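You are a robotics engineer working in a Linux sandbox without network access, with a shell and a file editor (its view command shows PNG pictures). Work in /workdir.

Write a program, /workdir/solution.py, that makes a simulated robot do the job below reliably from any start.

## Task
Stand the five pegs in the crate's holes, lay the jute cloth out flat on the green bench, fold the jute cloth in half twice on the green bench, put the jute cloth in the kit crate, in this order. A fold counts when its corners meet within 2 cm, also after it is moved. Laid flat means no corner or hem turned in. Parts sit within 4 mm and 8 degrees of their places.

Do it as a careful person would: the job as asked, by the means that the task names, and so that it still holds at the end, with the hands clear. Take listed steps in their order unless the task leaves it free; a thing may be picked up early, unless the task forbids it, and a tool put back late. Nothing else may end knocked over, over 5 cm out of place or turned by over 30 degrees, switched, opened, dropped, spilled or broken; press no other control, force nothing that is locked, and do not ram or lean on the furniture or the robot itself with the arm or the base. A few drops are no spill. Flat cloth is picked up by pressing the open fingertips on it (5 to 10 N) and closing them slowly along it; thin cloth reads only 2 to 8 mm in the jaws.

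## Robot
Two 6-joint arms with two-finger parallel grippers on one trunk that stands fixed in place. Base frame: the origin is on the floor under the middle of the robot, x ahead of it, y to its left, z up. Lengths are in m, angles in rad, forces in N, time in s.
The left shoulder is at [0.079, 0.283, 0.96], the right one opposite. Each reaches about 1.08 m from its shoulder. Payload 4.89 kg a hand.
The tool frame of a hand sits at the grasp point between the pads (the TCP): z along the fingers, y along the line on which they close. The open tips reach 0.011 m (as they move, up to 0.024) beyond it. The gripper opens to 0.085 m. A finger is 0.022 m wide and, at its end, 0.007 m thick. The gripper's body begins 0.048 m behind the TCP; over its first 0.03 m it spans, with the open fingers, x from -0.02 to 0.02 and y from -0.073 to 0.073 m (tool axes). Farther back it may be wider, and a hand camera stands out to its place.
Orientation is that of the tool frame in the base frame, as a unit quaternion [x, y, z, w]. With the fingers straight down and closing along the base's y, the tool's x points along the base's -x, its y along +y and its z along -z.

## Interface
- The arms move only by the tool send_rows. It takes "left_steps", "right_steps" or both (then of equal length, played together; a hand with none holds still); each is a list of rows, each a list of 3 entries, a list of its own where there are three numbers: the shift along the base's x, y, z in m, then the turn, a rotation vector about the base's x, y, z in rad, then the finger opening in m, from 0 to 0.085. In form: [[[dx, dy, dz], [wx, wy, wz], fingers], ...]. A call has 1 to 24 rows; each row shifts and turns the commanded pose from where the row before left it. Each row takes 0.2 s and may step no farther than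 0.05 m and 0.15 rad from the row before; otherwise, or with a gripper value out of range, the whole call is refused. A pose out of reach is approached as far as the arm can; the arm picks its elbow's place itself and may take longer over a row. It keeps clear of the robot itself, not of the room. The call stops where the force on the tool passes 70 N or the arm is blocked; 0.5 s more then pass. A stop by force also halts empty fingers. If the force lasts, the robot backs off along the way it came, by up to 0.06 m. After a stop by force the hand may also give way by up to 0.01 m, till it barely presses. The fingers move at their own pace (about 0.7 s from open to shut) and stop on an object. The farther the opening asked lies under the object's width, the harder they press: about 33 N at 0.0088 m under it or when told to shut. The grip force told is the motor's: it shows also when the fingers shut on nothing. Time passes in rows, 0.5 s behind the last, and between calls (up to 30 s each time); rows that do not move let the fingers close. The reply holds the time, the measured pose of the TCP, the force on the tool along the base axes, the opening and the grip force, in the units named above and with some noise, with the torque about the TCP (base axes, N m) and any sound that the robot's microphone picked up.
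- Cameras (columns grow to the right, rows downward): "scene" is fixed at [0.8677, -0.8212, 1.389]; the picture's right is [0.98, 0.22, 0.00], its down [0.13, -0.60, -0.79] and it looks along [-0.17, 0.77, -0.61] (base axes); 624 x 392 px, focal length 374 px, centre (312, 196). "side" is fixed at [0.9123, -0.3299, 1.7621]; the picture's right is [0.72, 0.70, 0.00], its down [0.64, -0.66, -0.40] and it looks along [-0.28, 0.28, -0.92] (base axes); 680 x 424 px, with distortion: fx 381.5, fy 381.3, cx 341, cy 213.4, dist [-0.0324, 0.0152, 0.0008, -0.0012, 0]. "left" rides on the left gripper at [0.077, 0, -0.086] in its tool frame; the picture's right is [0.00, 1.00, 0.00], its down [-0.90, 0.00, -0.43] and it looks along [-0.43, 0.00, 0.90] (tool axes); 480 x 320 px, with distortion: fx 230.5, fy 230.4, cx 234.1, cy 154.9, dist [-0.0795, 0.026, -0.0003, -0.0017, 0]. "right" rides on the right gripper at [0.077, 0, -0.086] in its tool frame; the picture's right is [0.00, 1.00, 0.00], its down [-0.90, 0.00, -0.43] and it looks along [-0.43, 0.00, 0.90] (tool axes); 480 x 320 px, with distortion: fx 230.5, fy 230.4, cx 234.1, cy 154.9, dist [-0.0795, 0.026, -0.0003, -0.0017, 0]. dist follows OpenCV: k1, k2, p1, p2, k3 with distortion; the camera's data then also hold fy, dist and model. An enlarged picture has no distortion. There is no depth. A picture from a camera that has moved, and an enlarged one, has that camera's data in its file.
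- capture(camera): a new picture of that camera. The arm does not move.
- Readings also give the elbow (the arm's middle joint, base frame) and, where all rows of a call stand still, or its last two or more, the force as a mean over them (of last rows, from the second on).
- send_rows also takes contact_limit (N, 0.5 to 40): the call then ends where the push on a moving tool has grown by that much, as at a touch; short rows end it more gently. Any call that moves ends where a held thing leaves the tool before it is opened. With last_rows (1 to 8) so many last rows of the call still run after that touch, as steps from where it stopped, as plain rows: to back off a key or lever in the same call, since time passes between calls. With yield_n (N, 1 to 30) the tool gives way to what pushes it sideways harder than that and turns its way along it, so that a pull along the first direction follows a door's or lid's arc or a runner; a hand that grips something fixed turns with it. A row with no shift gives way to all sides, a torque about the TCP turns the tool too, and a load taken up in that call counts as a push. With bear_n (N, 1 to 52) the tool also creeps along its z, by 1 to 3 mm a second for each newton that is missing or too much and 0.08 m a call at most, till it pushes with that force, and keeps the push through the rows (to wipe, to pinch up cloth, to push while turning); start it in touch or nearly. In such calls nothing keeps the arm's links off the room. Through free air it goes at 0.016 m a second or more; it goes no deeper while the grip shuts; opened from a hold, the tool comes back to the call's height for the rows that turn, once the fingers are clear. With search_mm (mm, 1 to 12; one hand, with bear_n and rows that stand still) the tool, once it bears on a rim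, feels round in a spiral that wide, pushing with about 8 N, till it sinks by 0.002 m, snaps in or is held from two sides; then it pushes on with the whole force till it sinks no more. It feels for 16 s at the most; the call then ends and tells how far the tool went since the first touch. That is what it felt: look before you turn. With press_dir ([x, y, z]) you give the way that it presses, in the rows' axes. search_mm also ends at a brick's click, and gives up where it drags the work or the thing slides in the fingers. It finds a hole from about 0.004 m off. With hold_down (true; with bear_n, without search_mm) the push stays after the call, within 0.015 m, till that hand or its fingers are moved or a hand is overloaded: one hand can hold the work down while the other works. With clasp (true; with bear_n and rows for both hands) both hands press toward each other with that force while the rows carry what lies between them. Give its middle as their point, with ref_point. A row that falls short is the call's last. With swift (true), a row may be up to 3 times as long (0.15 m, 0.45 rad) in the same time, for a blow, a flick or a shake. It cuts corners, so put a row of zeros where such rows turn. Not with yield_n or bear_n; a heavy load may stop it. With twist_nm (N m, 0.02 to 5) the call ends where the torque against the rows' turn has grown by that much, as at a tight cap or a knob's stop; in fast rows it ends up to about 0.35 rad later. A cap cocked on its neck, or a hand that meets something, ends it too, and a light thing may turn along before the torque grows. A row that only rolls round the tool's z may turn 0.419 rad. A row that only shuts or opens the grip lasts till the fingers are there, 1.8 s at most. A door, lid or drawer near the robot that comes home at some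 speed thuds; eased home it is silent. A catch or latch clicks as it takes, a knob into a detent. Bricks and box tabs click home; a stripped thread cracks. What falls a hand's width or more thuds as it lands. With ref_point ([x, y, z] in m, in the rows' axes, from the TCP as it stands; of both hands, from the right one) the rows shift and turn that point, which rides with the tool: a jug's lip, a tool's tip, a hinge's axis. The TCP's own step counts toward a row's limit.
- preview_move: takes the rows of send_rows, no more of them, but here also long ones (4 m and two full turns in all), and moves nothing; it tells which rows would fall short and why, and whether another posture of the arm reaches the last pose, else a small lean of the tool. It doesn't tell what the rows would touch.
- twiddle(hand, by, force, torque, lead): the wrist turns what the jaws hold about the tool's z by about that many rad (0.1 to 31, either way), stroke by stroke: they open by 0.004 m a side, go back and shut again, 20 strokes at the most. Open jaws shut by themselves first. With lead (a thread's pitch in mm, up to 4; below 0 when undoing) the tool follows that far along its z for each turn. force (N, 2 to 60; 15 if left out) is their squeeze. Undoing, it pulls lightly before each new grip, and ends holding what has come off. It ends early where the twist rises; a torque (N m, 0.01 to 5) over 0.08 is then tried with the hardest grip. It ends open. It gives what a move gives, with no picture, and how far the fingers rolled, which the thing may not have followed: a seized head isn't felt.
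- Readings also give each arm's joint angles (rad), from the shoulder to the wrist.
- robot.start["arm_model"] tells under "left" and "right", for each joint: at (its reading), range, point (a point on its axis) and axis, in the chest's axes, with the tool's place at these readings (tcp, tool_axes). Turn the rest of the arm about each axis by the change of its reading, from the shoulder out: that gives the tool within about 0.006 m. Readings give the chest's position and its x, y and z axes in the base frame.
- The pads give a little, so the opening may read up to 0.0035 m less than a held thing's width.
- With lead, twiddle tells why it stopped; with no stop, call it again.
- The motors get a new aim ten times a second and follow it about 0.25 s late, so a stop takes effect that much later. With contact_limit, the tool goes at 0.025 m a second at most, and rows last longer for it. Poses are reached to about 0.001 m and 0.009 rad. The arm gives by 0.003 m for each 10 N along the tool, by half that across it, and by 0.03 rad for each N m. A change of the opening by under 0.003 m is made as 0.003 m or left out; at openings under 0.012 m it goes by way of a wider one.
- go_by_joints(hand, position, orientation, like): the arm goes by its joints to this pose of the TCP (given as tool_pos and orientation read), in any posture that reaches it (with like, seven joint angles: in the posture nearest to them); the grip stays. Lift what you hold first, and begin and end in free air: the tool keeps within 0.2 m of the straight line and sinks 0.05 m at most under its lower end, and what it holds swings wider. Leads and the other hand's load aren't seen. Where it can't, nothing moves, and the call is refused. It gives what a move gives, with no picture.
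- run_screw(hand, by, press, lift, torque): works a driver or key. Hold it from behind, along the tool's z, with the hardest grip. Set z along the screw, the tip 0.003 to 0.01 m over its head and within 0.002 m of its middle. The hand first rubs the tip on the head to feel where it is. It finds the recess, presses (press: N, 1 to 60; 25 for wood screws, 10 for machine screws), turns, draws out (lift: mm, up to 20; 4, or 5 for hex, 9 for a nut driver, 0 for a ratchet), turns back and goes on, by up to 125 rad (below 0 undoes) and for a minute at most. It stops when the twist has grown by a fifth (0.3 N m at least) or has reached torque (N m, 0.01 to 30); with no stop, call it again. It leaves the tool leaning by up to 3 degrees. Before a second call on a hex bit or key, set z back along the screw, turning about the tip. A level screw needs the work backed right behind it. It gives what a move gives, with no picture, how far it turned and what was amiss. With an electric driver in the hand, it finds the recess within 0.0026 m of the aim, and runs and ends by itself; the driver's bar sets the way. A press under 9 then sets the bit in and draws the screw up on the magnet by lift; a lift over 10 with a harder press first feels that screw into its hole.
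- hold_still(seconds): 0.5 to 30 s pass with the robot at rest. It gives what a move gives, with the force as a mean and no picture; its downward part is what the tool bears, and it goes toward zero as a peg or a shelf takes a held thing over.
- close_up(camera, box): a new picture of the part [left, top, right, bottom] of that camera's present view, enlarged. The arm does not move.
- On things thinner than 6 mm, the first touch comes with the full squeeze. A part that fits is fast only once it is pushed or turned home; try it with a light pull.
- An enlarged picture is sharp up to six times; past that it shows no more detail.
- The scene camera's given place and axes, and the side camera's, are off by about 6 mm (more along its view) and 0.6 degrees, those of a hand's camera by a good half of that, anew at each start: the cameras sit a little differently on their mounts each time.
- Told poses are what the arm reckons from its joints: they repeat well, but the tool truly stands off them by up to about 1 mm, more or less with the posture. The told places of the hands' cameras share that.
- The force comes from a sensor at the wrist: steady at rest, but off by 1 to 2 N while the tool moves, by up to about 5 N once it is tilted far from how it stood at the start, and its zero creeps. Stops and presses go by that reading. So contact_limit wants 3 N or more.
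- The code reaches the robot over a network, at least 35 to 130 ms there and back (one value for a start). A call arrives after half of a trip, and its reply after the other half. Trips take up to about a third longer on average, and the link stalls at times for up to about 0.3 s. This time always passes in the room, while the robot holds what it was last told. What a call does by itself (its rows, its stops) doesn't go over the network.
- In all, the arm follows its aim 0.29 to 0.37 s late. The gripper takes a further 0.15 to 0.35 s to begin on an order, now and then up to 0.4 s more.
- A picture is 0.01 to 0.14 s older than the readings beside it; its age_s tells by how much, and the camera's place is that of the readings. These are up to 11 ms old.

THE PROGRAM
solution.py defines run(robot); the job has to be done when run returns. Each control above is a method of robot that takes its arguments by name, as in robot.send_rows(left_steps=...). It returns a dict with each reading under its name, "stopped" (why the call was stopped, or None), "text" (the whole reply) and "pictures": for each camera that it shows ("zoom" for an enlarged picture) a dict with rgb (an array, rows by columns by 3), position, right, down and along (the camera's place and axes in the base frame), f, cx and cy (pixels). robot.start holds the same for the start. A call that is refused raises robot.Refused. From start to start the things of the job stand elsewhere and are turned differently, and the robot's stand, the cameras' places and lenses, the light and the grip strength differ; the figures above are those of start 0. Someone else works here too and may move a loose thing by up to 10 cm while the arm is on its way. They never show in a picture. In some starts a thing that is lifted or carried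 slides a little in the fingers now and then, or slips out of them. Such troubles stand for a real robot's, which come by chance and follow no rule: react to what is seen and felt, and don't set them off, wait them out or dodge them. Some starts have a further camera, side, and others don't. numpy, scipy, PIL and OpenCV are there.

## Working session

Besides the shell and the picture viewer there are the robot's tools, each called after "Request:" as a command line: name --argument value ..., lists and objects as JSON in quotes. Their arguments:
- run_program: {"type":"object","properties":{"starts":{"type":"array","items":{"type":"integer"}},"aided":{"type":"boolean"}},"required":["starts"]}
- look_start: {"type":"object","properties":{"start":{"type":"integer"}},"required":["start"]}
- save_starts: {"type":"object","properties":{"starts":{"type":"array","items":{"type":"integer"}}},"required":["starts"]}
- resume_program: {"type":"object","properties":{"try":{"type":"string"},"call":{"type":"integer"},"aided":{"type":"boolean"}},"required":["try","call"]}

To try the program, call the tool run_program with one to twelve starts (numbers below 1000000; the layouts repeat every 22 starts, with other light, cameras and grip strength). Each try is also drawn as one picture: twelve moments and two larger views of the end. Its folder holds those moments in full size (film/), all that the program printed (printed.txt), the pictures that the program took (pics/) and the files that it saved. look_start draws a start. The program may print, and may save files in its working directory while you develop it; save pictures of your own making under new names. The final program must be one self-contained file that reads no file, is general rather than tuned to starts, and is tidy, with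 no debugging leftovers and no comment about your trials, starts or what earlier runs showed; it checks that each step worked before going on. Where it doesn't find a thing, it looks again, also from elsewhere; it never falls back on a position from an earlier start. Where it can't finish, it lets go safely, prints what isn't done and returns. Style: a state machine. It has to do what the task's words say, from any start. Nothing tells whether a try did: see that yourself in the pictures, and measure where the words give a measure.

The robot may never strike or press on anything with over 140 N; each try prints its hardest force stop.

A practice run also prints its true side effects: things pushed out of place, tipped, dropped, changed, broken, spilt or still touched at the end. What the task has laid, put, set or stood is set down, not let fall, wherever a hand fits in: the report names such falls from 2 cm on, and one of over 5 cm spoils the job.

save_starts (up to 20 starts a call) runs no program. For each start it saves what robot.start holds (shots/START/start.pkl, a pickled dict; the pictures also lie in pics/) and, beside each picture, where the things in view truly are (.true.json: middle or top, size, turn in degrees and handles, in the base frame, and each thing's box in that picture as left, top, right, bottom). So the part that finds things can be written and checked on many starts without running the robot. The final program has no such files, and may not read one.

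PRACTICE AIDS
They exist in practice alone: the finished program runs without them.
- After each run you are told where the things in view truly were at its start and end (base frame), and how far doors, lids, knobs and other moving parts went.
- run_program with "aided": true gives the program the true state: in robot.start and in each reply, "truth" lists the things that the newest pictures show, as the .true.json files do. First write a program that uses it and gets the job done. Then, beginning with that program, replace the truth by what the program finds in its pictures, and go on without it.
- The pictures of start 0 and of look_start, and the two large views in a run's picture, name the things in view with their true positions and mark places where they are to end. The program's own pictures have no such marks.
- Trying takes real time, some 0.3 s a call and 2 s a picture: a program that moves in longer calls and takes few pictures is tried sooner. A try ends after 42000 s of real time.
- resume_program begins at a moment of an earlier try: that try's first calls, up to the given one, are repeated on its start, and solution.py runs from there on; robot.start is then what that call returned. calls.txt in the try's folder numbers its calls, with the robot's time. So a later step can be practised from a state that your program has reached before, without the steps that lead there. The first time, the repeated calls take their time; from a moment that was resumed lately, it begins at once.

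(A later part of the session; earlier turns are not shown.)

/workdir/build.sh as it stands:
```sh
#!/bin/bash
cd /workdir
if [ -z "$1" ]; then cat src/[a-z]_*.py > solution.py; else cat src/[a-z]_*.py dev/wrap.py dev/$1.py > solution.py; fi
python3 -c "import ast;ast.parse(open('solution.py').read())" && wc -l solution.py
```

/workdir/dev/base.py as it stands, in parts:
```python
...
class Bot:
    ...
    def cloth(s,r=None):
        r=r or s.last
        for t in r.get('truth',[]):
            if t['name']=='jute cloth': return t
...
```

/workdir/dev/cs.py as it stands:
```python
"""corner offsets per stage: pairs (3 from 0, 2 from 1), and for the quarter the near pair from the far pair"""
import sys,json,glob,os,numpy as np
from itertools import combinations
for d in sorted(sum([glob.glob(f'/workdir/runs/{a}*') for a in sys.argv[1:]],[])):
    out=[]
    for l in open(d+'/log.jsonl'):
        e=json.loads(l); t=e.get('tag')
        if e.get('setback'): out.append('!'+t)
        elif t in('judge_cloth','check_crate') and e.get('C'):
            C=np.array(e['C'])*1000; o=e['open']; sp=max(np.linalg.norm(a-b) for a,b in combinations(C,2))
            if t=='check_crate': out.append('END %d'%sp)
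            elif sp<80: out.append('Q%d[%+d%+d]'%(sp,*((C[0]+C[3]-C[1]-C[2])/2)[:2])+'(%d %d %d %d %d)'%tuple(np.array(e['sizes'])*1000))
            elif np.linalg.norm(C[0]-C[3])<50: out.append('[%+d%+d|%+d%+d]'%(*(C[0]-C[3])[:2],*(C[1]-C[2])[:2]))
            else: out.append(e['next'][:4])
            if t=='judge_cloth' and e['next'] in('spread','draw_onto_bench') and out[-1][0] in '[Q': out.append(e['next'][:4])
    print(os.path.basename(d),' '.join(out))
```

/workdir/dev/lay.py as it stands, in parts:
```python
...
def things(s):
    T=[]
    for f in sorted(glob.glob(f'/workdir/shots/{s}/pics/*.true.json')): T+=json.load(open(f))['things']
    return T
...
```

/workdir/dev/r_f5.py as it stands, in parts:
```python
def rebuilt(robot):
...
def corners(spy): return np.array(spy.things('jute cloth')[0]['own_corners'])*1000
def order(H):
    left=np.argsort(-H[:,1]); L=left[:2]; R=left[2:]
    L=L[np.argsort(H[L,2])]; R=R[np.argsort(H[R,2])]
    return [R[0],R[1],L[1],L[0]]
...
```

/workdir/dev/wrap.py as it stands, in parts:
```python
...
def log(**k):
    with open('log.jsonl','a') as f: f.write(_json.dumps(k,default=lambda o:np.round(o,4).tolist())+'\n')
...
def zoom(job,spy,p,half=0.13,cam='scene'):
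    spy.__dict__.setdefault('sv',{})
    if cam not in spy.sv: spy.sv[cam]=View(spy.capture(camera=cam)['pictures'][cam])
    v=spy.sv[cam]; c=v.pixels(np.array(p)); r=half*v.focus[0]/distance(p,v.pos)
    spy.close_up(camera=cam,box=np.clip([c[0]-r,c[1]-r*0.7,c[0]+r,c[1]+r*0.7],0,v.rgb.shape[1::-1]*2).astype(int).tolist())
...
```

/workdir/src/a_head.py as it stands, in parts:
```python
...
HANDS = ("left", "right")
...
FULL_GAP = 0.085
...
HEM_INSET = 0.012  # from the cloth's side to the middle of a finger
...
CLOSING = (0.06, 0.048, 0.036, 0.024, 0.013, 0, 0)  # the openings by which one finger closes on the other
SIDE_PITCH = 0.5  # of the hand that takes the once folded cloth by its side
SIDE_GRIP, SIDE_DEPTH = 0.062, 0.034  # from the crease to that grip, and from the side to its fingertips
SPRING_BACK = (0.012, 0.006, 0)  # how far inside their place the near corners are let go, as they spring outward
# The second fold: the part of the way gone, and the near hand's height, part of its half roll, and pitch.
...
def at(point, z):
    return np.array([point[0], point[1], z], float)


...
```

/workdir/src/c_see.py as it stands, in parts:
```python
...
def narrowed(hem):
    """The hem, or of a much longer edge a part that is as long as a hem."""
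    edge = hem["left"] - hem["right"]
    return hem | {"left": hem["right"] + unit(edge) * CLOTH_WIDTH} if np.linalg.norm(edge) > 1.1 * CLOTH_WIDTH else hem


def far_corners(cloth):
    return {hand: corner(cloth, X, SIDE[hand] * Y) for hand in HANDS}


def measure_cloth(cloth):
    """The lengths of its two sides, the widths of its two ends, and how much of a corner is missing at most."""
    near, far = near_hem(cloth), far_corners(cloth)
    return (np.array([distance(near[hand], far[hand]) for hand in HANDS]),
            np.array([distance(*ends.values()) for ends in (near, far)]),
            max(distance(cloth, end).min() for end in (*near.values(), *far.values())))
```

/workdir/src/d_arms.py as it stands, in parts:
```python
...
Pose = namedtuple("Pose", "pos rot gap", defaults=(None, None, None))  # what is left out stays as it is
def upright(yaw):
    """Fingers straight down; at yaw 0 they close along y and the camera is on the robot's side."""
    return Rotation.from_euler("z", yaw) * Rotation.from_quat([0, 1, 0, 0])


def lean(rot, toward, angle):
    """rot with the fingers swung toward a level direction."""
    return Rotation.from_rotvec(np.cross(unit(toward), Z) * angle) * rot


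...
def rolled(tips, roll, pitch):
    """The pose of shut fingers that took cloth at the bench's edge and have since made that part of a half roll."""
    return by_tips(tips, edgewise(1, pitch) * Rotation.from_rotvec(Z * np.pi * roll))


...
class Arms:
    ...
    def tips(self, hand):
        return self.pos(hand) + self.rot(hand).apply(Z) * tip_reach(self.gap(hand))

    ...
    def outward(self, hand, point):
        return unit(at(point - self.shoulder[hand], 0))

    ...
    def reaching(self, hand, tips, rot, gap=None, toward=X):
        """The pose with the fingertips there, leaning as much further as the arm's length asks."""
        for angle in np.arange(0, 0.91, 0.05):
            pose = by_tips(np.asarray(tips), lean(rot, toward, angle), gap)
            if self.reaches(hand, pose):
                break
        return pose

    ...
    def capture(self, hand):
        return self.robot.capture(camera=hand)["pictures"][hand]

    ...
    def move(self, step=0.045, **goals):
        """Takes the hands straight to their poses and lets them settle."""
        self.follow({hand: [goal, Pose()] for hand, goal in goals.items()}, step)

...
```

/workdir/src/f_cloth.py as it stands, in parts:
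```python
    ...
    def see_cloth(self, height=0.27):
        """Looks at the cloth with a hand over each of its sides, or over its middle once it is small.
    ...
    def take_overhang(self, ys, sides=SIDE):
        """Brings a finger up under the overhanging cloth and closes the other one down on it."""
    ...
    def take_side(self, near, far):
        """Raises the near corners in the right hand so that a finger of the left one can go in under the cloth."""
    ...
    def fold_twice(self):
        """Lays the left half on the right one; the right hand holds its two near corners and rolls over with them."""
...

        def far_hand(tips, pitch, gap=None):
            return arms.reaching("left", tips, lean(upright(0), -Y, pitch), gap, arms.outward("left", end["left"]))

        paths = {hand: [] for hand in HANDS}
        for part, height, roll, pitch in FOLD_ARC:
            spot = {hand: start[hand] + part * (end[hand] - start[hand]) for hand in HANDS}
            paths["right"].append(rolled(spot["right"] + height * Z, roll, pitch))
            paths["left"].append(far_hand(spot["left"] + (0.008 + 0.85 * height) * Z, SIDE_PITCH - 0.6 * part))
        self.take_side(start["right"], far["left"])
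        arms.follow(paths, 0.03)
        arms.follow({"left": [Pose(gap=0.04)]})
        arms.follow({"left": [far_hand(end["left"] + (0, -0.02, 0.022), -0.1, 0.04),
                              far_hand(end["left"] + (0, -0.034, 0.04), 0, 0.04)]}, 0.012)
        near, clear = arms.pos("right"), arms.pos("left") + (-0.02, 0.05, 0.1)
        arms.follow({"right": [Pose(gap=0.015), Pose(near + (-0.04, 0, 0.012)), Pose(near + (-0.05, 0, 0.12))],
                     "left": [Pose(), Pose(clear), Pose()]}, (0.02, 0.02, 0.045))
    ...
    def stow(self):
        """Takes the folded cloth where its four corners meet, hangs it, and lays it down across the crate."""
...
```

```bash
cd /workdir && grep -n "def find_cloth" -A78 src/c_see.py | head -110; grep -n "def calibrate" -A28 src/e_pegs.py; cat > dev/hm.py <<'EOF'
import sys,json,glob,os,numpy as np
np.set_printoptions(precision=1,suppress=True,linewidth=160)
A=[]
for d in sorted(sum([glob.glob(f'/workdir/runs/{x}*') for x in sys.argv[1:]],[]),key=lambda d:d[-3:]):
    E=[json.loads(l) for l in open(d+'/log.jsonl')]
    i=max(k for k,e in enumerate(E) if e.get('tag')=='judge_cloth' and e.get('next')=='fold_twice')
    j=max(k for k,e in enumerate(E) if e.get('tag')=='take_side')
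    e=[e for e in E[i:j] if e.get('tag')=='see_cloth'][-1]
    C=np.array(e['C'])*1000; o=np.argsort(-C[:,1]); L,R=C[o[:2]],C[o[2:]]
    l,r=np.array(e['near']['left'])*1000,np.array(e['near']['right'])*1000
    row=np.r_[l[0]-L[:,0].min(),l[1]-L[:,1].max(),r[0]-R[:,0].min(),r[1]-R[:,1].min()]; row=np.r_[row,row[2]-row[0],row[3]-row[1]]
    A.append(row); print(d[-12:],row)
print(np.mean(A,0),np.std(A,0))
EOF
python3 dev/hm.py 104 105
```

```text
175:def find_cloth(views, points, others, least):
176-    """Those of the points that the cloth covers, apart from the other footprints; None if under the least area."""
177-    brown = np.any([is_brown(view.colours(points)) for view in views], axis=0)
178-    for other in others:
179-        brown &= ~other.covers(points, 0.008)
180-    parts = regions(morph(morph(brown, cv2.MORPH_OPEN, 3), cv2.MORPH_ERODE, 2))
181-    return points[parts[0]] if parts and len(parts[0][0]) * 1e-6 > least else None
182-
183-
184-def newly_covered(before, after, points):
185-    """The area of pale wood at those points that cloth has come to cover between two pictures."""
186-    gain = tints(after.colours(points))[0] - tints(before.colours(points))[0]
187-    return (ndimage.gaussian_filter(gain, 2) > 0.06).sum() * 1e-6
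188-
189-
190-def corner(points, a, b):
191-    """The corner of a patch whose two edges there face the ways a and b."""
192-    near = points[distance(points, points[np.argmax(points @ (a + b))]) < 0.022]
193-    return a * (near @ a).max() + b * (near @ b).max() + Z * near[0, 2]
194-
195-
196-def near_hem(cloth):
197-    """The two ends of the cloth's longest straight edge that faces the robot."""
198-    hull = cv2.approxPolyDP(cv2.convexHull(cloth[:, :2].astype(np.float32)), 0.008, True)[:, 0]
199-    edges = np.roll(hull, -1, 0) - hull
200-    across = -unit(at(edges[np.argmin(edges[:, 1])], 0))
201-    return {hand: corner(cloth, np.cross(Z, across), SIDE[hand] * across) for hand in HANDS}
202-
203-
204-def narrowed(hem):
205-    """The hem, or of a much longer edge a part that is as long as a hem."""
206-    edge = hem["left"] - hem["right"]
207-    return hem | {"left": hem["right"] + unit(edge) * CLOTH_WIDTH} if np.linalg.norm(edge) > 1.1 * CLOTH_WIDTH else hem
208-
209-
210-def far_corners(cloth):
211-    return {hand: corner(cloth, X, SIDE[hand] * Y) for hand in HANDS}
212-
213-
214-def measure_cloth(cloth):
215-    """The lengths of its two sides, the widths of its two ends, and how much of a corner is missing at most."""
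216-    near, far = near_hem(cloth), far_corners(cloth)
217-    return (np.array([distance(near[hand], far[hand]) for hand in HANDS]),
218-            np.array([distance(*ends.values()) for ends in (near, far)]),
219-            max(distance(cloth, end).min() for end in (*near.values(), *far.values())))
220-
37:    def calibrate(self):
38-        """Learns how each hand's camera sits and how the bench looks in it, from three pictures."""
39-        arms, shots = self.arms, {hand: [] for hand in HANDS}
40-        height = max(arms.pos(hand)[2] for hand in HANDS)
41-        for x, y in ((0.66, 0.36), (0.74, 0.3), (0.68, 0.26)):
42-            arms.move(**{hand: Pose(np.array([x, SIDE[hand] * y, height]), upright(0), FULL_GAP) for hand in HANDS})
43-            for hand in HANDS:
44-                shots[hand].append(arms.capture(hand))
45-        for hand, pictures in shots.items():
46-            arms.cameras[hand] = mount_error(pictures, arms.pos(hand), arms.rot(hand)), bench_green(pictures)
47-
48-    def find_crate(self):
49-        """Finds the empty holes; the height of their rail, and so of the bench, follows from their spacing."""
50-        arms = self.arms
51-        height = arms.pos("right")[2]
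52-        for x, y in ((0.68, -0.26), (0.68, -0.48), (0.8, -0.36), (0.58, -0.36), (0.72, -0.1)):
53-            arms.move(right=arms.reaching("right", (x, y, height), upright(0), FULL_GAP))
54-            holes = self.measure_row(0.35)
55-            if holes is not None:
56-                arms.move(right=self.over_rail(holes.mean(0)))
57-                holes = self.measure_row(arms.look("right").pos[2] - holes[0, 2])
58-            if holes is not None:
59-                self.crate, self.top = Crate(holes), holes[0, 2] - RAIL_HEIGHT
60-                return
61-        raise Setback("the crate is not in sight")
62-
63-    def measure_row(self, depth):
64-        view = self.arms.look("right")
65-        row = find_row(find_holes(view, view.pos + (0.1, 0, -depth), 0.2, 0.35), 0.35, 0.003)
104_start302 [2.8 0.1 3.6 0.1 0.8 0. ]
105_start302 [ 2.9  1.2  3.7 -0.8  0.8 -2. ]
104_start303 [ 3.1  1.1  3.9  0.1  0.8 -1. ]
105_start303 [ 3.2  0.7  3.   1.7 -0.2  1. ]
104_start304 [ 1.2  2.4  1.6 -0.7  0.4 -3.1]
105_start304 [ 4.   1.2  1.7  0.2 -2.3 -1. ]
104_start305 [ 2.8  1.6  1.6 -0.4 -1.2 -2. ]
105_start305 [ 3.1  1.9  1.8  0.9 -1.3 -1. ]
104_start306 [ 2.4  2.   3.4 -2.   1.  -4. ]
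105_start306 [ 1.6  3.4  2.2 -0.6  0.6 -4. ]
104_start307 [ 2.4  1.2  0.2 -0.9 -2.2 -2.1]
105_start307 [ 3.1  1.7  1.  -1.3 -2.1 -3. ]
104_start308 [ 3.2  3.1  2.1 -0.9 -1.1 -4. ]
105_start308 [ 1.5  1.5  2.3 -1.6  0.8 -3.1]
104_start309 [-1.6 -0.4  2.5 -0.5  4.1 -0.1]
105_start309 [ 0.7  0.2  3.5 -0.9  2.8 -1.1]
104_start310 [ 1.7  0.3  3.2  0.2  1.5 -0.1]
105_start310 [ 2.8 -0.7  3.5  0.2  0.7  0.9]
104_start311 [ 2.4  1.1  1.2  0.1 -1.2 -1. ]
105_start311 [ 2.4  1.2  2.1  0.2 -0.3 -1. ]
104_start312 [ 1.4  1.2  4.2 -0.9  2.8 -2.1]
105_start312 [1.2 1.3 4.  1.3 2.8 0. ]
104_start313 [ 3.2  1.1  4.1  0.1  0.9 -1. ]
105_start313 [ 3.4  1.4  4.  -0.6  0.6 -2. ]
[ 2.3  1.2  2.7 -0.3  0.4 -1.5] [1.2 0.9 1.1 0.8 1.6 1.4]
```

```bash
cd /workdir && cat > dev/zk.py <<'EOF'
import sys,glob,cv2,numpy as np,os
res=[]; k=int(sys.argv[1]); w=int(sys.argv[2])
for a in sys.argv[3:]:
    for d in sorted(glob.glob(f'/workdir/runs/{a}*')):
        f=sorted(glob.glob(d+'/pics/*zoom.png'))[k]; im=cv2.resize(cv2.imread(f),(w,int(w*0.7)),interpolation=cv2.INTER_AREA)
        cv2.putText(im,d[-3:],(4,16),0,0.55,(255,255,255),2); res.append(im)
while len(res)%4: res.append(np.zeros_like(res[0]))
cv2.imwrite('/workdir/pics/zk.png',np.vstack([np.hstack(res[i:i+4]) for i in range(0,len(res),4)]))
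EOF
python3 dev/zk.py 0 380 104
```

```text
(no output)
```

View /workdir/pics/zk.png

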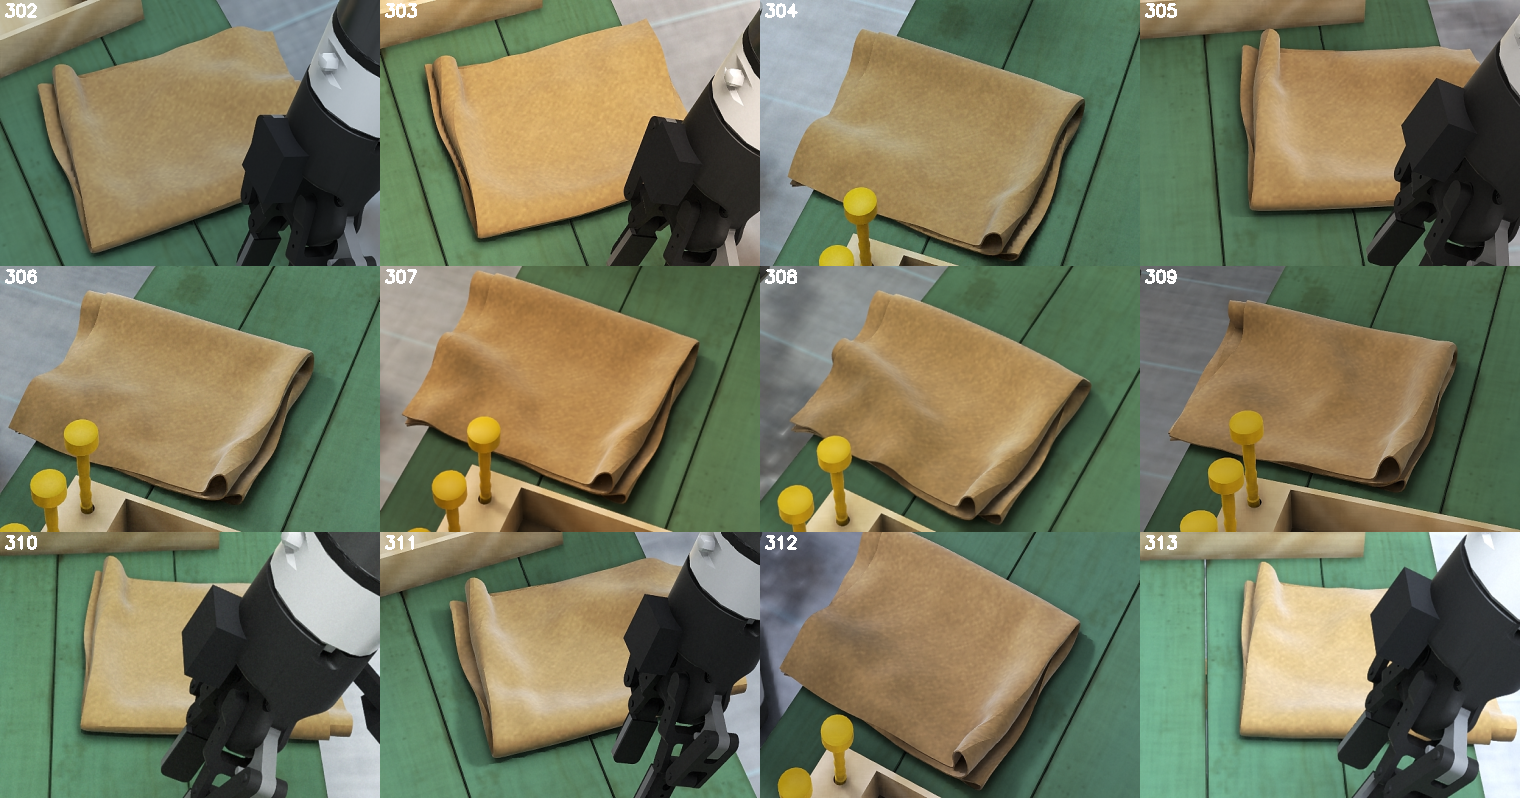

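```bash
cd /workdir && python3 dev/cs.py 104 | sed 's/spre draw fold//; s/draw//g' | cut -c10-
```

```text
302 spre fold [-1+2|+2+1] Q13[-5+3](222 216 168 178 6)  Q9[-4+3](222 222 171 179 5) END 8
303 spre fold [-3+0|+1-1] Q19[+2+2](227 210 169 178 4)  Q10[+5+0](229 217 172 178 6) END 12
304 spre fold [+0+4|-1+1] Q19[-1+4](224 214 168 179 6)  Q12[+1+3](226 217 171 179 5) END 9
305 spre fold [-2+1|+1-2] Q15[-2+3](225 215 170 178 7)  Q11[+0+2](226 217 169 178 5) END 9
306 spre fold [+0+2|+2+0] Q14[-2+0](227 212 171 180 6)  Q13[-1+0](230 216 173 181 4) END 12
307 spre fold [+0+2|+1-1] Q11[-3+3](224 214 169 179 8)  Q7[-2+3](226 217 170 179 5) END 7
308 spre fold [-1+1|+3+0] Q10[-4+6](228 214 164 178 11)  Q11[-4+6](230 219 168 179 11) END 7
309 spre   fold [-5-1|+1-3] Q13[+6-5](223 215 169 179 7)  Q12[+7-6](225 220 171 180 7) END 16
310 spre fold [-2+1|+1-1] Q16[+1+1](223 211 169 179 5)  Q11[+2+1](226 218 169 179 5) END 15
311 spre fold [-1+3|+1-1] Q9[-4+3](224 215 169 179 9)  Q7[-3+3](225 221 171 179 9) END 7
312 !_peg !_peg spre fold [-1+2|+2-1] Q17[+2+4](224 210 169 177 6)  Q14[+4+3](225 217 168 178 5) END 14
313 spre fold [+2+2|+5-2] Q10[-3-2](227 211 169 181 8)  Q9[-2-2](230 218 172 182 6) END 8
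```

```bash
cd /workdir && python3 - <<'EOF'
import json
E=[json.loads(l) for l in open('runs/104_start308/log.jsonl')]
for e in E:
    if e.get('tag') in('fold_twice','take_side'): print(e['tag'],e['n'],e['C'],e['Q'])
    if e.get('tag')=='see_cloth': print(e['n'],end=' ')
EOF
cat > dev/r_f6.py <<'EOF'
def run(robot):
    job,spy=rebuilt(robot); A=job.arms; job.folds=1
    hem=narrowed(job.see_cloth(0.2)); job.overhang_hem=lambda:hem
    mid=(hem['left']+hem['right'])/2
    follow=A.follow; cnt=[0]
    def fol(paths,step=0.045,**k):
        cnt[0]+=1; n=len(next(iter(paths.values()))); st=np.broadcast_to(step,n)
        if cnt[0]==8:
            for i in range(n):
                r=follow({h:p[i:i+1] for h,p in paths.items()},st[i],**k)
                zoom(job,spy,mid+(0.03,-0.03,0.04),0.17); spy.capture(camera='right')
        else: r=follow(paths,step,**k)
        return r
    A.follow=fol
    job.fold_twice()
    A.move(right=Pose(mid+(-0.15,-0.08,0.16),lean(upright(0),X,0.9),FULL_GAP)); spy.capture(camera='right')
EOF
sed -n 1,15p dev/r_f5.py | grep -v '^def run' > dev/pre.py; cat dev/pre.py dev/r_f6.py > dev/r_x.py; ./build.sh r_x
```

```text
166 172 182 188 200 206 take_side 213 [[0.563, 0.141, 0.809], [0.567, -0.188, 0.734], [0.563, -0.188, 0.735], [0.561, 0.138, 0.808]] [[0.748, 0.153, 0.777], [0.563, 0.141, 0.809], [0.563, -0.188, 0.735], [0.775, -0.193, 0.757]]
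fold_twice 218 [[0.558, -0.184, 0.738], [0.565, -0.187, 0.732], [0.561, -0.187, 0.732], [0.559, -0.178, 0.732]] [[0.552, -0.027, 0.752], [0.558, -0.184, 0.738], [0.77, -0.197, 0.756], [0.776, -0.033, 0.745]]
222 227 232 1308 solution.py
```

Request:
resume_program --try "104_start308" --call 206 --aided true

```text
start 308: the program ran to its end; ended at 373 s after 46 calls; force stops 0; side effects: none; picture: runs/107_start308/film.png
truly, at the start (base frame, m): ground peg middle [0.67, 0.26, 0.798], turned -82.0 degrees; ground peg middle [0.699, 0.313, 0.798], turned -82.0 degrees; ground peg middle [0.741, 0.27, 0.798], turned -82.0 degrees; ground peg middle [0.77, 0.323, 0.798], turned -82.0 degrees; ground peg middle [0.812, 0.28, 0.798], turned -82.0 degrees; jute cloth middle [0.791, -0.028, 0.743], its own corners [[0.688, 0.161, 0.741], [0.61, -0.175, 0.742], [0.663, -0.083, 0.742], [0.806, 0.04, 0.743]], 56% lying open; green bench top [0.86, -0.01, 0.74], turned -90.0 degrees; kit crate top [0.839, -0.37, 0.745], turned -90.0 degrees; peg block middle [0.739, 0.297, 0.757], turned -82.0 degrees
truly, at the end (base frame, m): ground peg middle [0.676, -0.37, 0.798], turned 104.0 degrees; ground peg middle [0.676, -0.274, 0.798], turned 106.0 degrees; ground peg middle [0.677, -0.466, 0.798], turned 109.0 degrees; ground peg middle [0.676, -0.322, 0.798], turned 105.0 degrees; ground peg middle [0.678, -0.419, 0.798], turned 105.0 degrees; jute cloth middle [0.667, -0.113, 0.745], its own corners [[0.56, -0.197, 0.743], [0.566, -0.187, 0.733], [0.562, -0.187, 0.733], [0.562, -0.192, 0.734]], 26% lying open; green bench top [0.86, -0.01, 0.74], turned -90.0 degrees; kit crate top [0.839, -0.37, 0.745], turned -90.0 degrees; peg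 block middle [0.739, 0.297, 0.757], turned -82.0 degrees
```

```bash
cd /workdir && cat > dev/z6.py <<'EOF'
import sys,glob,cv2,numpy as np
d=sorted(glob.glob('/workdir/runs/*'))[-1]
fs=sorted(glob.glob(d+'/pics/*zoom.png'))+sorted(glob.glob(d+'/pics/*right.png'))[-6:]
res=[cv2.resize(cv2.imread(f),(420,294),interpolation=cv2.INTER_AREA) for f in fs]
while len(res)%3: res.append(np.zeros_like(res[0]))
cv2.imwrite('/workdir/pics/z6.png',np.vstack([np.hstack(res[i:i+3]) for i in range(0,len(res),3)]))
EOF
python3 dev/z6.py
```

```text
(no output)
```

View /workdir/pics/z6.png

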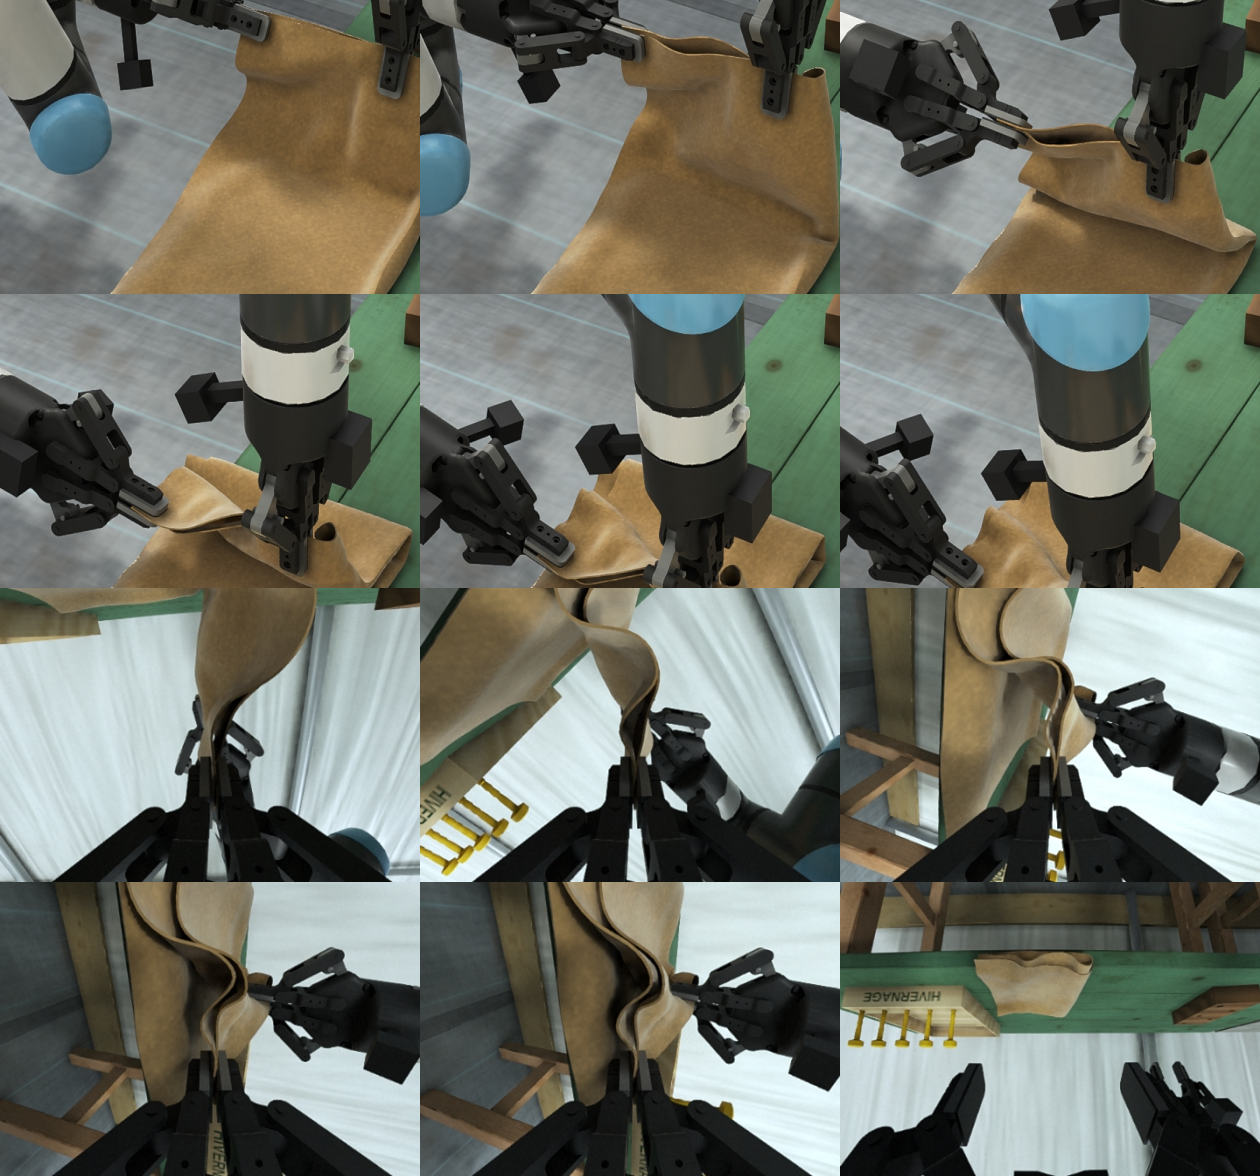

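```bash
cd /workdir && cat > dev/r_f7.py <<'EOF'
def run(robot):
    job,spy=rebuilt(robot); A=arms=job.arms; job.folds=1; self=job
    hem=narrowed(job.see_cloth(0.2))
    far = {hand: at(end, self.top) for hand, end in far_corners(self.cloth).items()}
    arms.move(left=Pose(far["left"] + (0, 0.06, 0.22), upright(0), CLOSING[0]))
    self.take_overhang({"right": hem["left"][1] - HEM_INSET}, {"right": 1})
    start = {"right": at(arms.tips("right"), self.top), "left": far["left"] - (SIDE_GRIP, SIDE_DEPTH, 0)}
    end = {"right": start["right"] + hem["right"] - hem["left"] + 2 * HEM_INSET * Y,
           "left": far["right"] + (-SIDE_GRIP, SIDE_DEPTH, 0)}
    def far_hand(tips, pitch, gap=None):
        return arms.reaching("left", tips, lean(upright(0), -Y, pitch), gap, arms.outward("left", end["left"]))
    self.take_side(start["right"], far["left"])
    for name,arc in VARS.items():
        paths={h:[] for h in HANDS}
        for part,height,roll,pitch,dx,lp,lh in arc:
            paths['right'].append(rolled(start['right']+part*(end['right']-start['right'])+(dx,0,height),roll,pitch))
            paths['left'].append(far_hand(start['left']+lp*(end['left']-start['left'])+lh*Z,SIDE_PITCH-0.6*lp))
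        arms.follow(paths,0.03); spy.capture(camera='right')
        t=spy.things('jute cloth')[0]; Q=np.array(t['corners'])*1000; C=np.array(t['own_corners'])*1000; l1=C[np.argmin(C[:,2])]
        Q=Q[np.argsort(Q[:,0])]; print(name,'near',round(Q[:2,1].max()-l1[1]),'far',round(Q[2:,1].max()-far['right'][1]*1000),'L1',l1[:2])
        arms.follow({h:p[-2::-1] for h,p in paths.items()},0.03)
EOF
cat > dev/var.py <<'EOF'
B=[(0.245,.1,.33,1.5,.003,.25,.093),(.49,.135,.52,1.57,.006,.5,.123),(.707,.1,.72,1.55,.0086,.72,.093),(.845,.05,.92,1.4,.01,.86,.05),(.923,.022,1,1.3,.011,.94,.027),(.982,.016,1,1.25,.012,1,.022)]
def mod(**k):
    a=np.array(B)
    for n,v in k.items(): a[:,'part height roll pitch dx lp lh'.split().index(n)]=v
    return a
VARS=dict(base=mod(),
 high=mod(height=[.11,.15,.125,.085,.05,.016],roll=[.3,.5,.65,.8,.9,1],pitch=[1.5,1.57,1.57,1.5,1.4,1.25]),
 lag=mod(lp=[.25,.47,.66,.8,.88,.95],lh=[.08,.105,.075,.04,.024,.02]),
 nodx=mod(dx=[-.003,-.004,-.004,-.002,.004,.012]),
 pitchlo=mod(pitch=[1.3,1.3,1.3,1.25,1.25,1.25]),
 pitchhi=mod(pitch=[1.6,1.8,1.8,1.55,1.35,1.25]))
EOF
cat dev/pre.py dev/var.py dev/r_f7.py > dev/r_x.py; ./build.sh r_x
cat > dev/z7.py <<'EOF'
import sys,glob,cv2,numpy as np
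d=sorted(glob.glob('/workdir/runs/*'))[-1]
fs=sorted(glob.glob(d+'/pics/*right.png'))[-int(sys.argv[1]):]
res=[cv2.resize(cv2.rotate(cv2.imread(f)[0:220,130:330],cv2.ROTATE_90_COUNTERCLOCKWISE),(242,220)) for f in fs]
cv2.imwrite('/workdir/pics/z7.png',np.hstack(res))
EOF
```

```text
1324 solution.py
```

Request:
resume_program --try "104_start308" --call 206 --aided true

```text
start 308: the program crashed; ended at 401 s after 37 calls; force stops 0; side effects: jute cover is still touched; picture: runs/108_start308/film.png
truly, at the start (base frame, m): ground peg middle [0.67, 0.26, 0.798], turned -82.0 degrees; ground peg middle [0.699, 0.313, 0.798], turned -82.0 degrees; ground peg middle [0.741, 0.27, 0.798], turned -82.0 degrees; ground peg middle [0.77, 0.323, 0.798], turned -82.0 degrees; ground peg middle [0.812, 0.28, 0.798], turned -82.0 degrees; jute cloth middle [0.791, -0.028, 0.743], its own corners [[0.688, 0.161, 0.741], [0.61, -0.175, 0.742], [0.663, -0.083, 0.742], [0.806, 0.04, 0.743]], 56% lying open; green bench top [0.86, -0.01, 0.74], turned -90.0 degrees; kit crate top [0.839, -0.37, 0.745], turned -90.0 degrees; peg block middle [0.739, 0.297, 0.757], turned -82.0 degrees
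truly, at the end (base frame, m): ground peg middle [0.676, -0.37, 0.798], turned 104.0 degrees; ground peg middle [0.676, -0.274, 0.798], turned 106.0 degrees; ground peg middle [0.677, -0.466, 0.798], turned 109.0 degrees; ground peg middle [0.676, -0.322, 0.798], turned 105.0 degrees; ground peg middle [0.678, -0.419, 0.798], turned 105.0 degrees; jute cloth middle [0.67, -0.063, 0.774], its own corners [[0.566, -0.021, 0.873], [0.566, -0.19, 0.734], [0.563, -0.19, 0.735], [0.565, -0.021, 0.867]], 30% lying open; green bench top [0.86, -0.01, 0.74], turned -90.0 degrees; kit crate top [0.839, -0.37, 0.745], turned -90.0 degrees; peg block middle [0.739, 0.297, 0.757], turned -82.0 degrees; kit crate middle [0.82, -0.37, 0.76], turned -90.0 degrees
base near 158 far 163 L1 [ 567. -187.]
high near 159 far 164 L1 [ 566. -188.]
lag near 171 far 173 L1 [ 566. -188.]
nodx near 159 far 162 L1 [ 566. -188.]
pitchlo near 159 far 161 L1 [ 565. -189.]
Traceback (most recent call last):
  File "solution.py", line 1321, in run
    arms.follow(paths,0.03); spy.capture(camera='right')
    ~~~~~~~~~~~^^^^^^^^^^^^
  File "solution.py", line 523, in follow
    raise Setback("a place is out of reach")
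<run_path>.Setback: a place is out of reach
```

```bash
cd /workdir && python3 dev/z7.py 6
```

```text
(no output)
```

View /workdir/pics/z7.png

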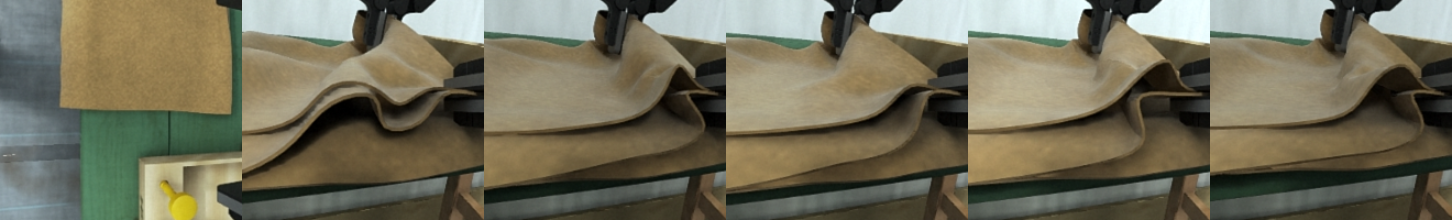

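```bash
cd /workdir && python3 - <<'EOF'
import re
p='src/a_head.py'; s=open(p).read()
s=s.replace("SPRING_BACK = (0.012, 0.006, 0)","SIDE_SLACK = 0.017  # how far short of its place that grip is let go, as the cloth bends up into the fingers\nSPRING_BACK = (0.012, 0.006, 0)")
open(p,'w').write(s)
p='src/f_cloth.py'; s=open(p).read()
s=s.replace('far["right"] + (-SIDE_GRIP, SIDE_DEPTH, 0)}','far["right"] + (-SIDE_GRIP, SIDE_DEPTH + SIDE_SLACK, 0)}').replace('0.008 + 0.85 * height','0.009 + 0.7 * height')
open(p,'w').write(s)
EOF
cat > dev/r_f8.py <<'EOF'
def run(robot):
    job,spy=rebuilt(robot); A=job.arms; job.folds=1
    hem=narrowed(job.see_cloth(0.2)); job.overhang_hem=lambda:hem
    o=order(corners(spy)); d=lambda v:'%+d%+d'%tuple(np.round(v[:2])); out=[]
    def show(tag):
        C=corners(spy)[o]; out.append(tag+' '+' '.join(d(C[i+1]-C[i]) for i in range(3)))
    follow=A.follow; cnt=[0]
    def fol(*a,**k):
        cnt[0]+=1; r=follow(*a,**k)
        if cnt[0]==10: show('held')
        return r
    A.follow=fol
    job.fold_twice(); show('free'); s=job.judge_cloth
    while s.__name__!='stow':
        s=s()
        if s.__name__=='spread': print('SPREAD',measure_cloth(job.cloth)); break
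    show('bench'); out.append(str(np.round(np.hstack(measure_cloth(job.cloth))*1000))); zoom(job,spy,job.cloth.mean(0),0.16)
    job.stow(); spy.capture(camera='scene'); show('end'); zoom(job,spy,job.crate.floor,0.16); print(' | '.join(out))
EOF
cat dev/pre.py dev/r_f8.py > dev/r_x.py; ./build.sh r_x
```

```text
1311 solution.py
```

Request:
resume_program --try "104_start308" --call 206 --aided true

```text
start 308: the program ran to its end; ended at 414 s after 51 calls; force stops 0; side effects: none; picture: runs/109_start308/film.png
truly, at the start (base frame, m): ground peg middle [0.67, 0.26, 0.798], turned -82.0 degrees; ground peg middle [0.699, 0.313, 0.798], turned -82.0 degrees; ground peg middle [0.741, 0.27, 0.798], turned -82.0 degrees; ground peg middle [0.77, 0.323, 0.798], turned -82.0 degrees; ground peg middle [0.812, 0.28, 0.798], turned -82.0 degrees; jute cloth middle [0.791, -0.028, 0.743], its own corners [[0.688, 0.161, 0.741], [0.61, -0.175, 0.742], [0.663, -0.083, 0.742], [0.806, 0.04, 0.743]], 56% lying open; green bench top [0.86, -0.01, 0.74], turned -90.0 degrees; kit crate top [0.839, -0.37, 0.745], turned -90.0 degrees; peg block middle [0.739, 0.297, 0.757], turned -82.0 degrees
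truly, at the end (base frame, m): ground peg middle [0.676, -0.37, 0.798], turned 104.0 degrees; ground peg middle [0.676, -0.274, 0.798], turned 106.0 degrees; ground peg middle [0.677, -0.466, 0.798], turned 109.0 degrees; ground peg middle [0.676, -0.322, 0.798], turned 105.0 degrees; ground peg middle [0.678, -0.419, 0.798], turned 105.0 degrees; jute cloth middle [0.83, -0.364, 0.75], its own corners [[0.747, -0.462, 0.753], [0.739, -0.465, 0.746], [0.738, -0.466, 0.748], [0.744, -0.46, 0.749]], 26% lying open; green bench top [0.86, -0.01, 0.74], turned -90.0 degrees; kit crate top [0.839, -0.37, 0.745], turned -90.0 degrees; kit crate middle [0.82, -0.37, 0.76], turned -90.0 degrees; peg block middle [0.739, 0.297, 0.757], turned -82.0 degrees
held -3+0 +10+13 +3-9 | free -3+0 +4+9 +2-7 | bench -4+0 +6+8 +3-6 | [231. 219. 174. 180.   6.] | end -1-1 +6+6 +3-2
```

Request:
resume_program --try "106_start318" --call 206 --aided true

```text
start 318: the program ran to its end; ended at 423 s after 51 calls; force stops 0; side effects: none; picture: runs/110_start318/film.png
truly, at the start (base frame, m): ground peg middle [0.715, 0.261, 0.798], turned -109.0 degrees; ground peg middle [0.764, 0.295, 0.798], turned -109.0 degrees; ground peg middle [0.783, 0.238, 0.798], turned -109.0 degrees; ground peg middle [0.832, 0.272, 0.798], turned -109.0 degrees; ground peg middle [0.851, 0.215, 0.798], turned -109.0 degrees; jute cloth middle [0.838, 0.038, 0.744], its own corners [[0.709, 0.209, 0.741], [0.681, -0.134, 0.742], [0.72, -0.035, 0.742], [0.841, 0.108, 0.744]], 55% lying open; green bench top [0.86, -0.01, 0.74], turned -90.0 degrees; kit crate top [0.839, -0.37, 0.745], turned -90.0 degrees; peg block middle [0.793, 0.262, 0.757], turned -109.0 degrees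; kit crate middle [0.82, -0.37, 0.76], turned -90.0 degrees
truly, at the end (base frame, m): ground peg middle [0.673, -0.321, 0.798], turned 84.0 degrees; ground peg middle [0.675, -0.274, 0.798], turned 81.0 degrees; ground peg middle [0.675, -0.418, 0.798], turned 85.0 degrees; ground peg middle [0.673, -0.37, 0.798], turned 81.0 degrees; ground peg middle [0.673, -0.466, 0.798], turned 86.0 degrees; jute cloth middle [0.829, -0.366, 0.752], its own corners [[0.743, -0.462, 0.752], [0.731, -0.46, 0.746], [0.732, -0.46, 0.748], [0.742, -0.457, 0.749]], 25% lying open; green bench top [0.86, -0.01, 0.74], turned -90.0 degrees; kit crate top [0.837, -0.37, 0.745], turned -90.0 degrees; kit crate middle [0.817, -0.37, 0.76], turned -90.0 degrees; peg block middle [0.793, 0.262, 0.757], turned -109.0 degrees
held +3-3 +9+11 +0-8 | free +3-3 +4+8 +0-6 | bench +4-3 +5+8 +0-6 | [230. 221. 170. 182.   5.] | end -1+0 +11+3 +1-5
```

```bash
cd /workdir && cat > dev/z8.py <<'EOF'
import sys,glob,cv2,numpy as np
res=[cv2.resize(cv2.imread(f),(380,266),interpolation=cv2.INTER_AREA) for d in sorted(glob.glob('/workdir/runs/*'))[-int(sys.argv[1]):] for f in sorted(glob.glob(d+'/pics/*zoom.png'))]
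while len(res)%4: res.append(np.zeros_like(res[0]))
cv2.imwrite('/workdir/pics/z8.png',np.vstack([np.hstack(res[i:i+4]) for i in range(0,len(res),4)]))
EOF
python3 dev/z8.py 2
```

```text
(no output)
```

View /workdir/pics/z8.png

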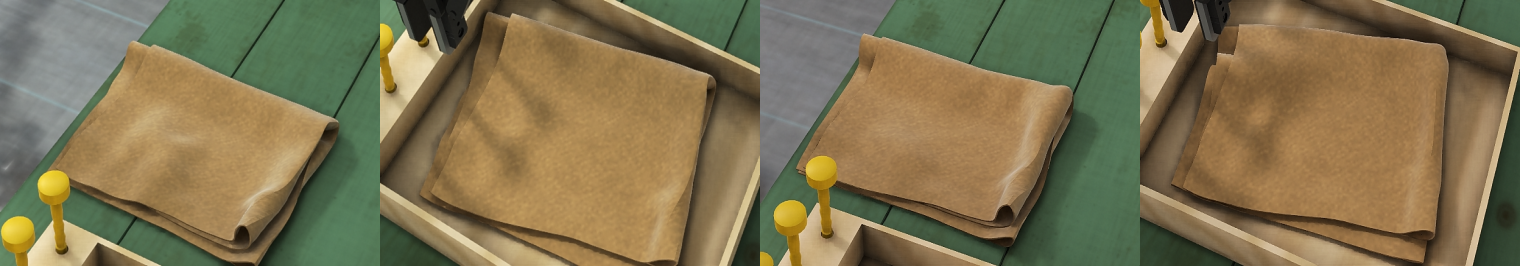

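```bash
cd /workdir && sed -i 's/^SPRING_BACK = (0.012, 0.006, 0)/SPRING_BACK = (0.006, 0.002, 0)/; s/^SIDE_SLACK = 0.017/SIDE_SLACK = 0.015/' src/a_head.py && ./build.sh r_tr
```

```text
1309 solution.py
```

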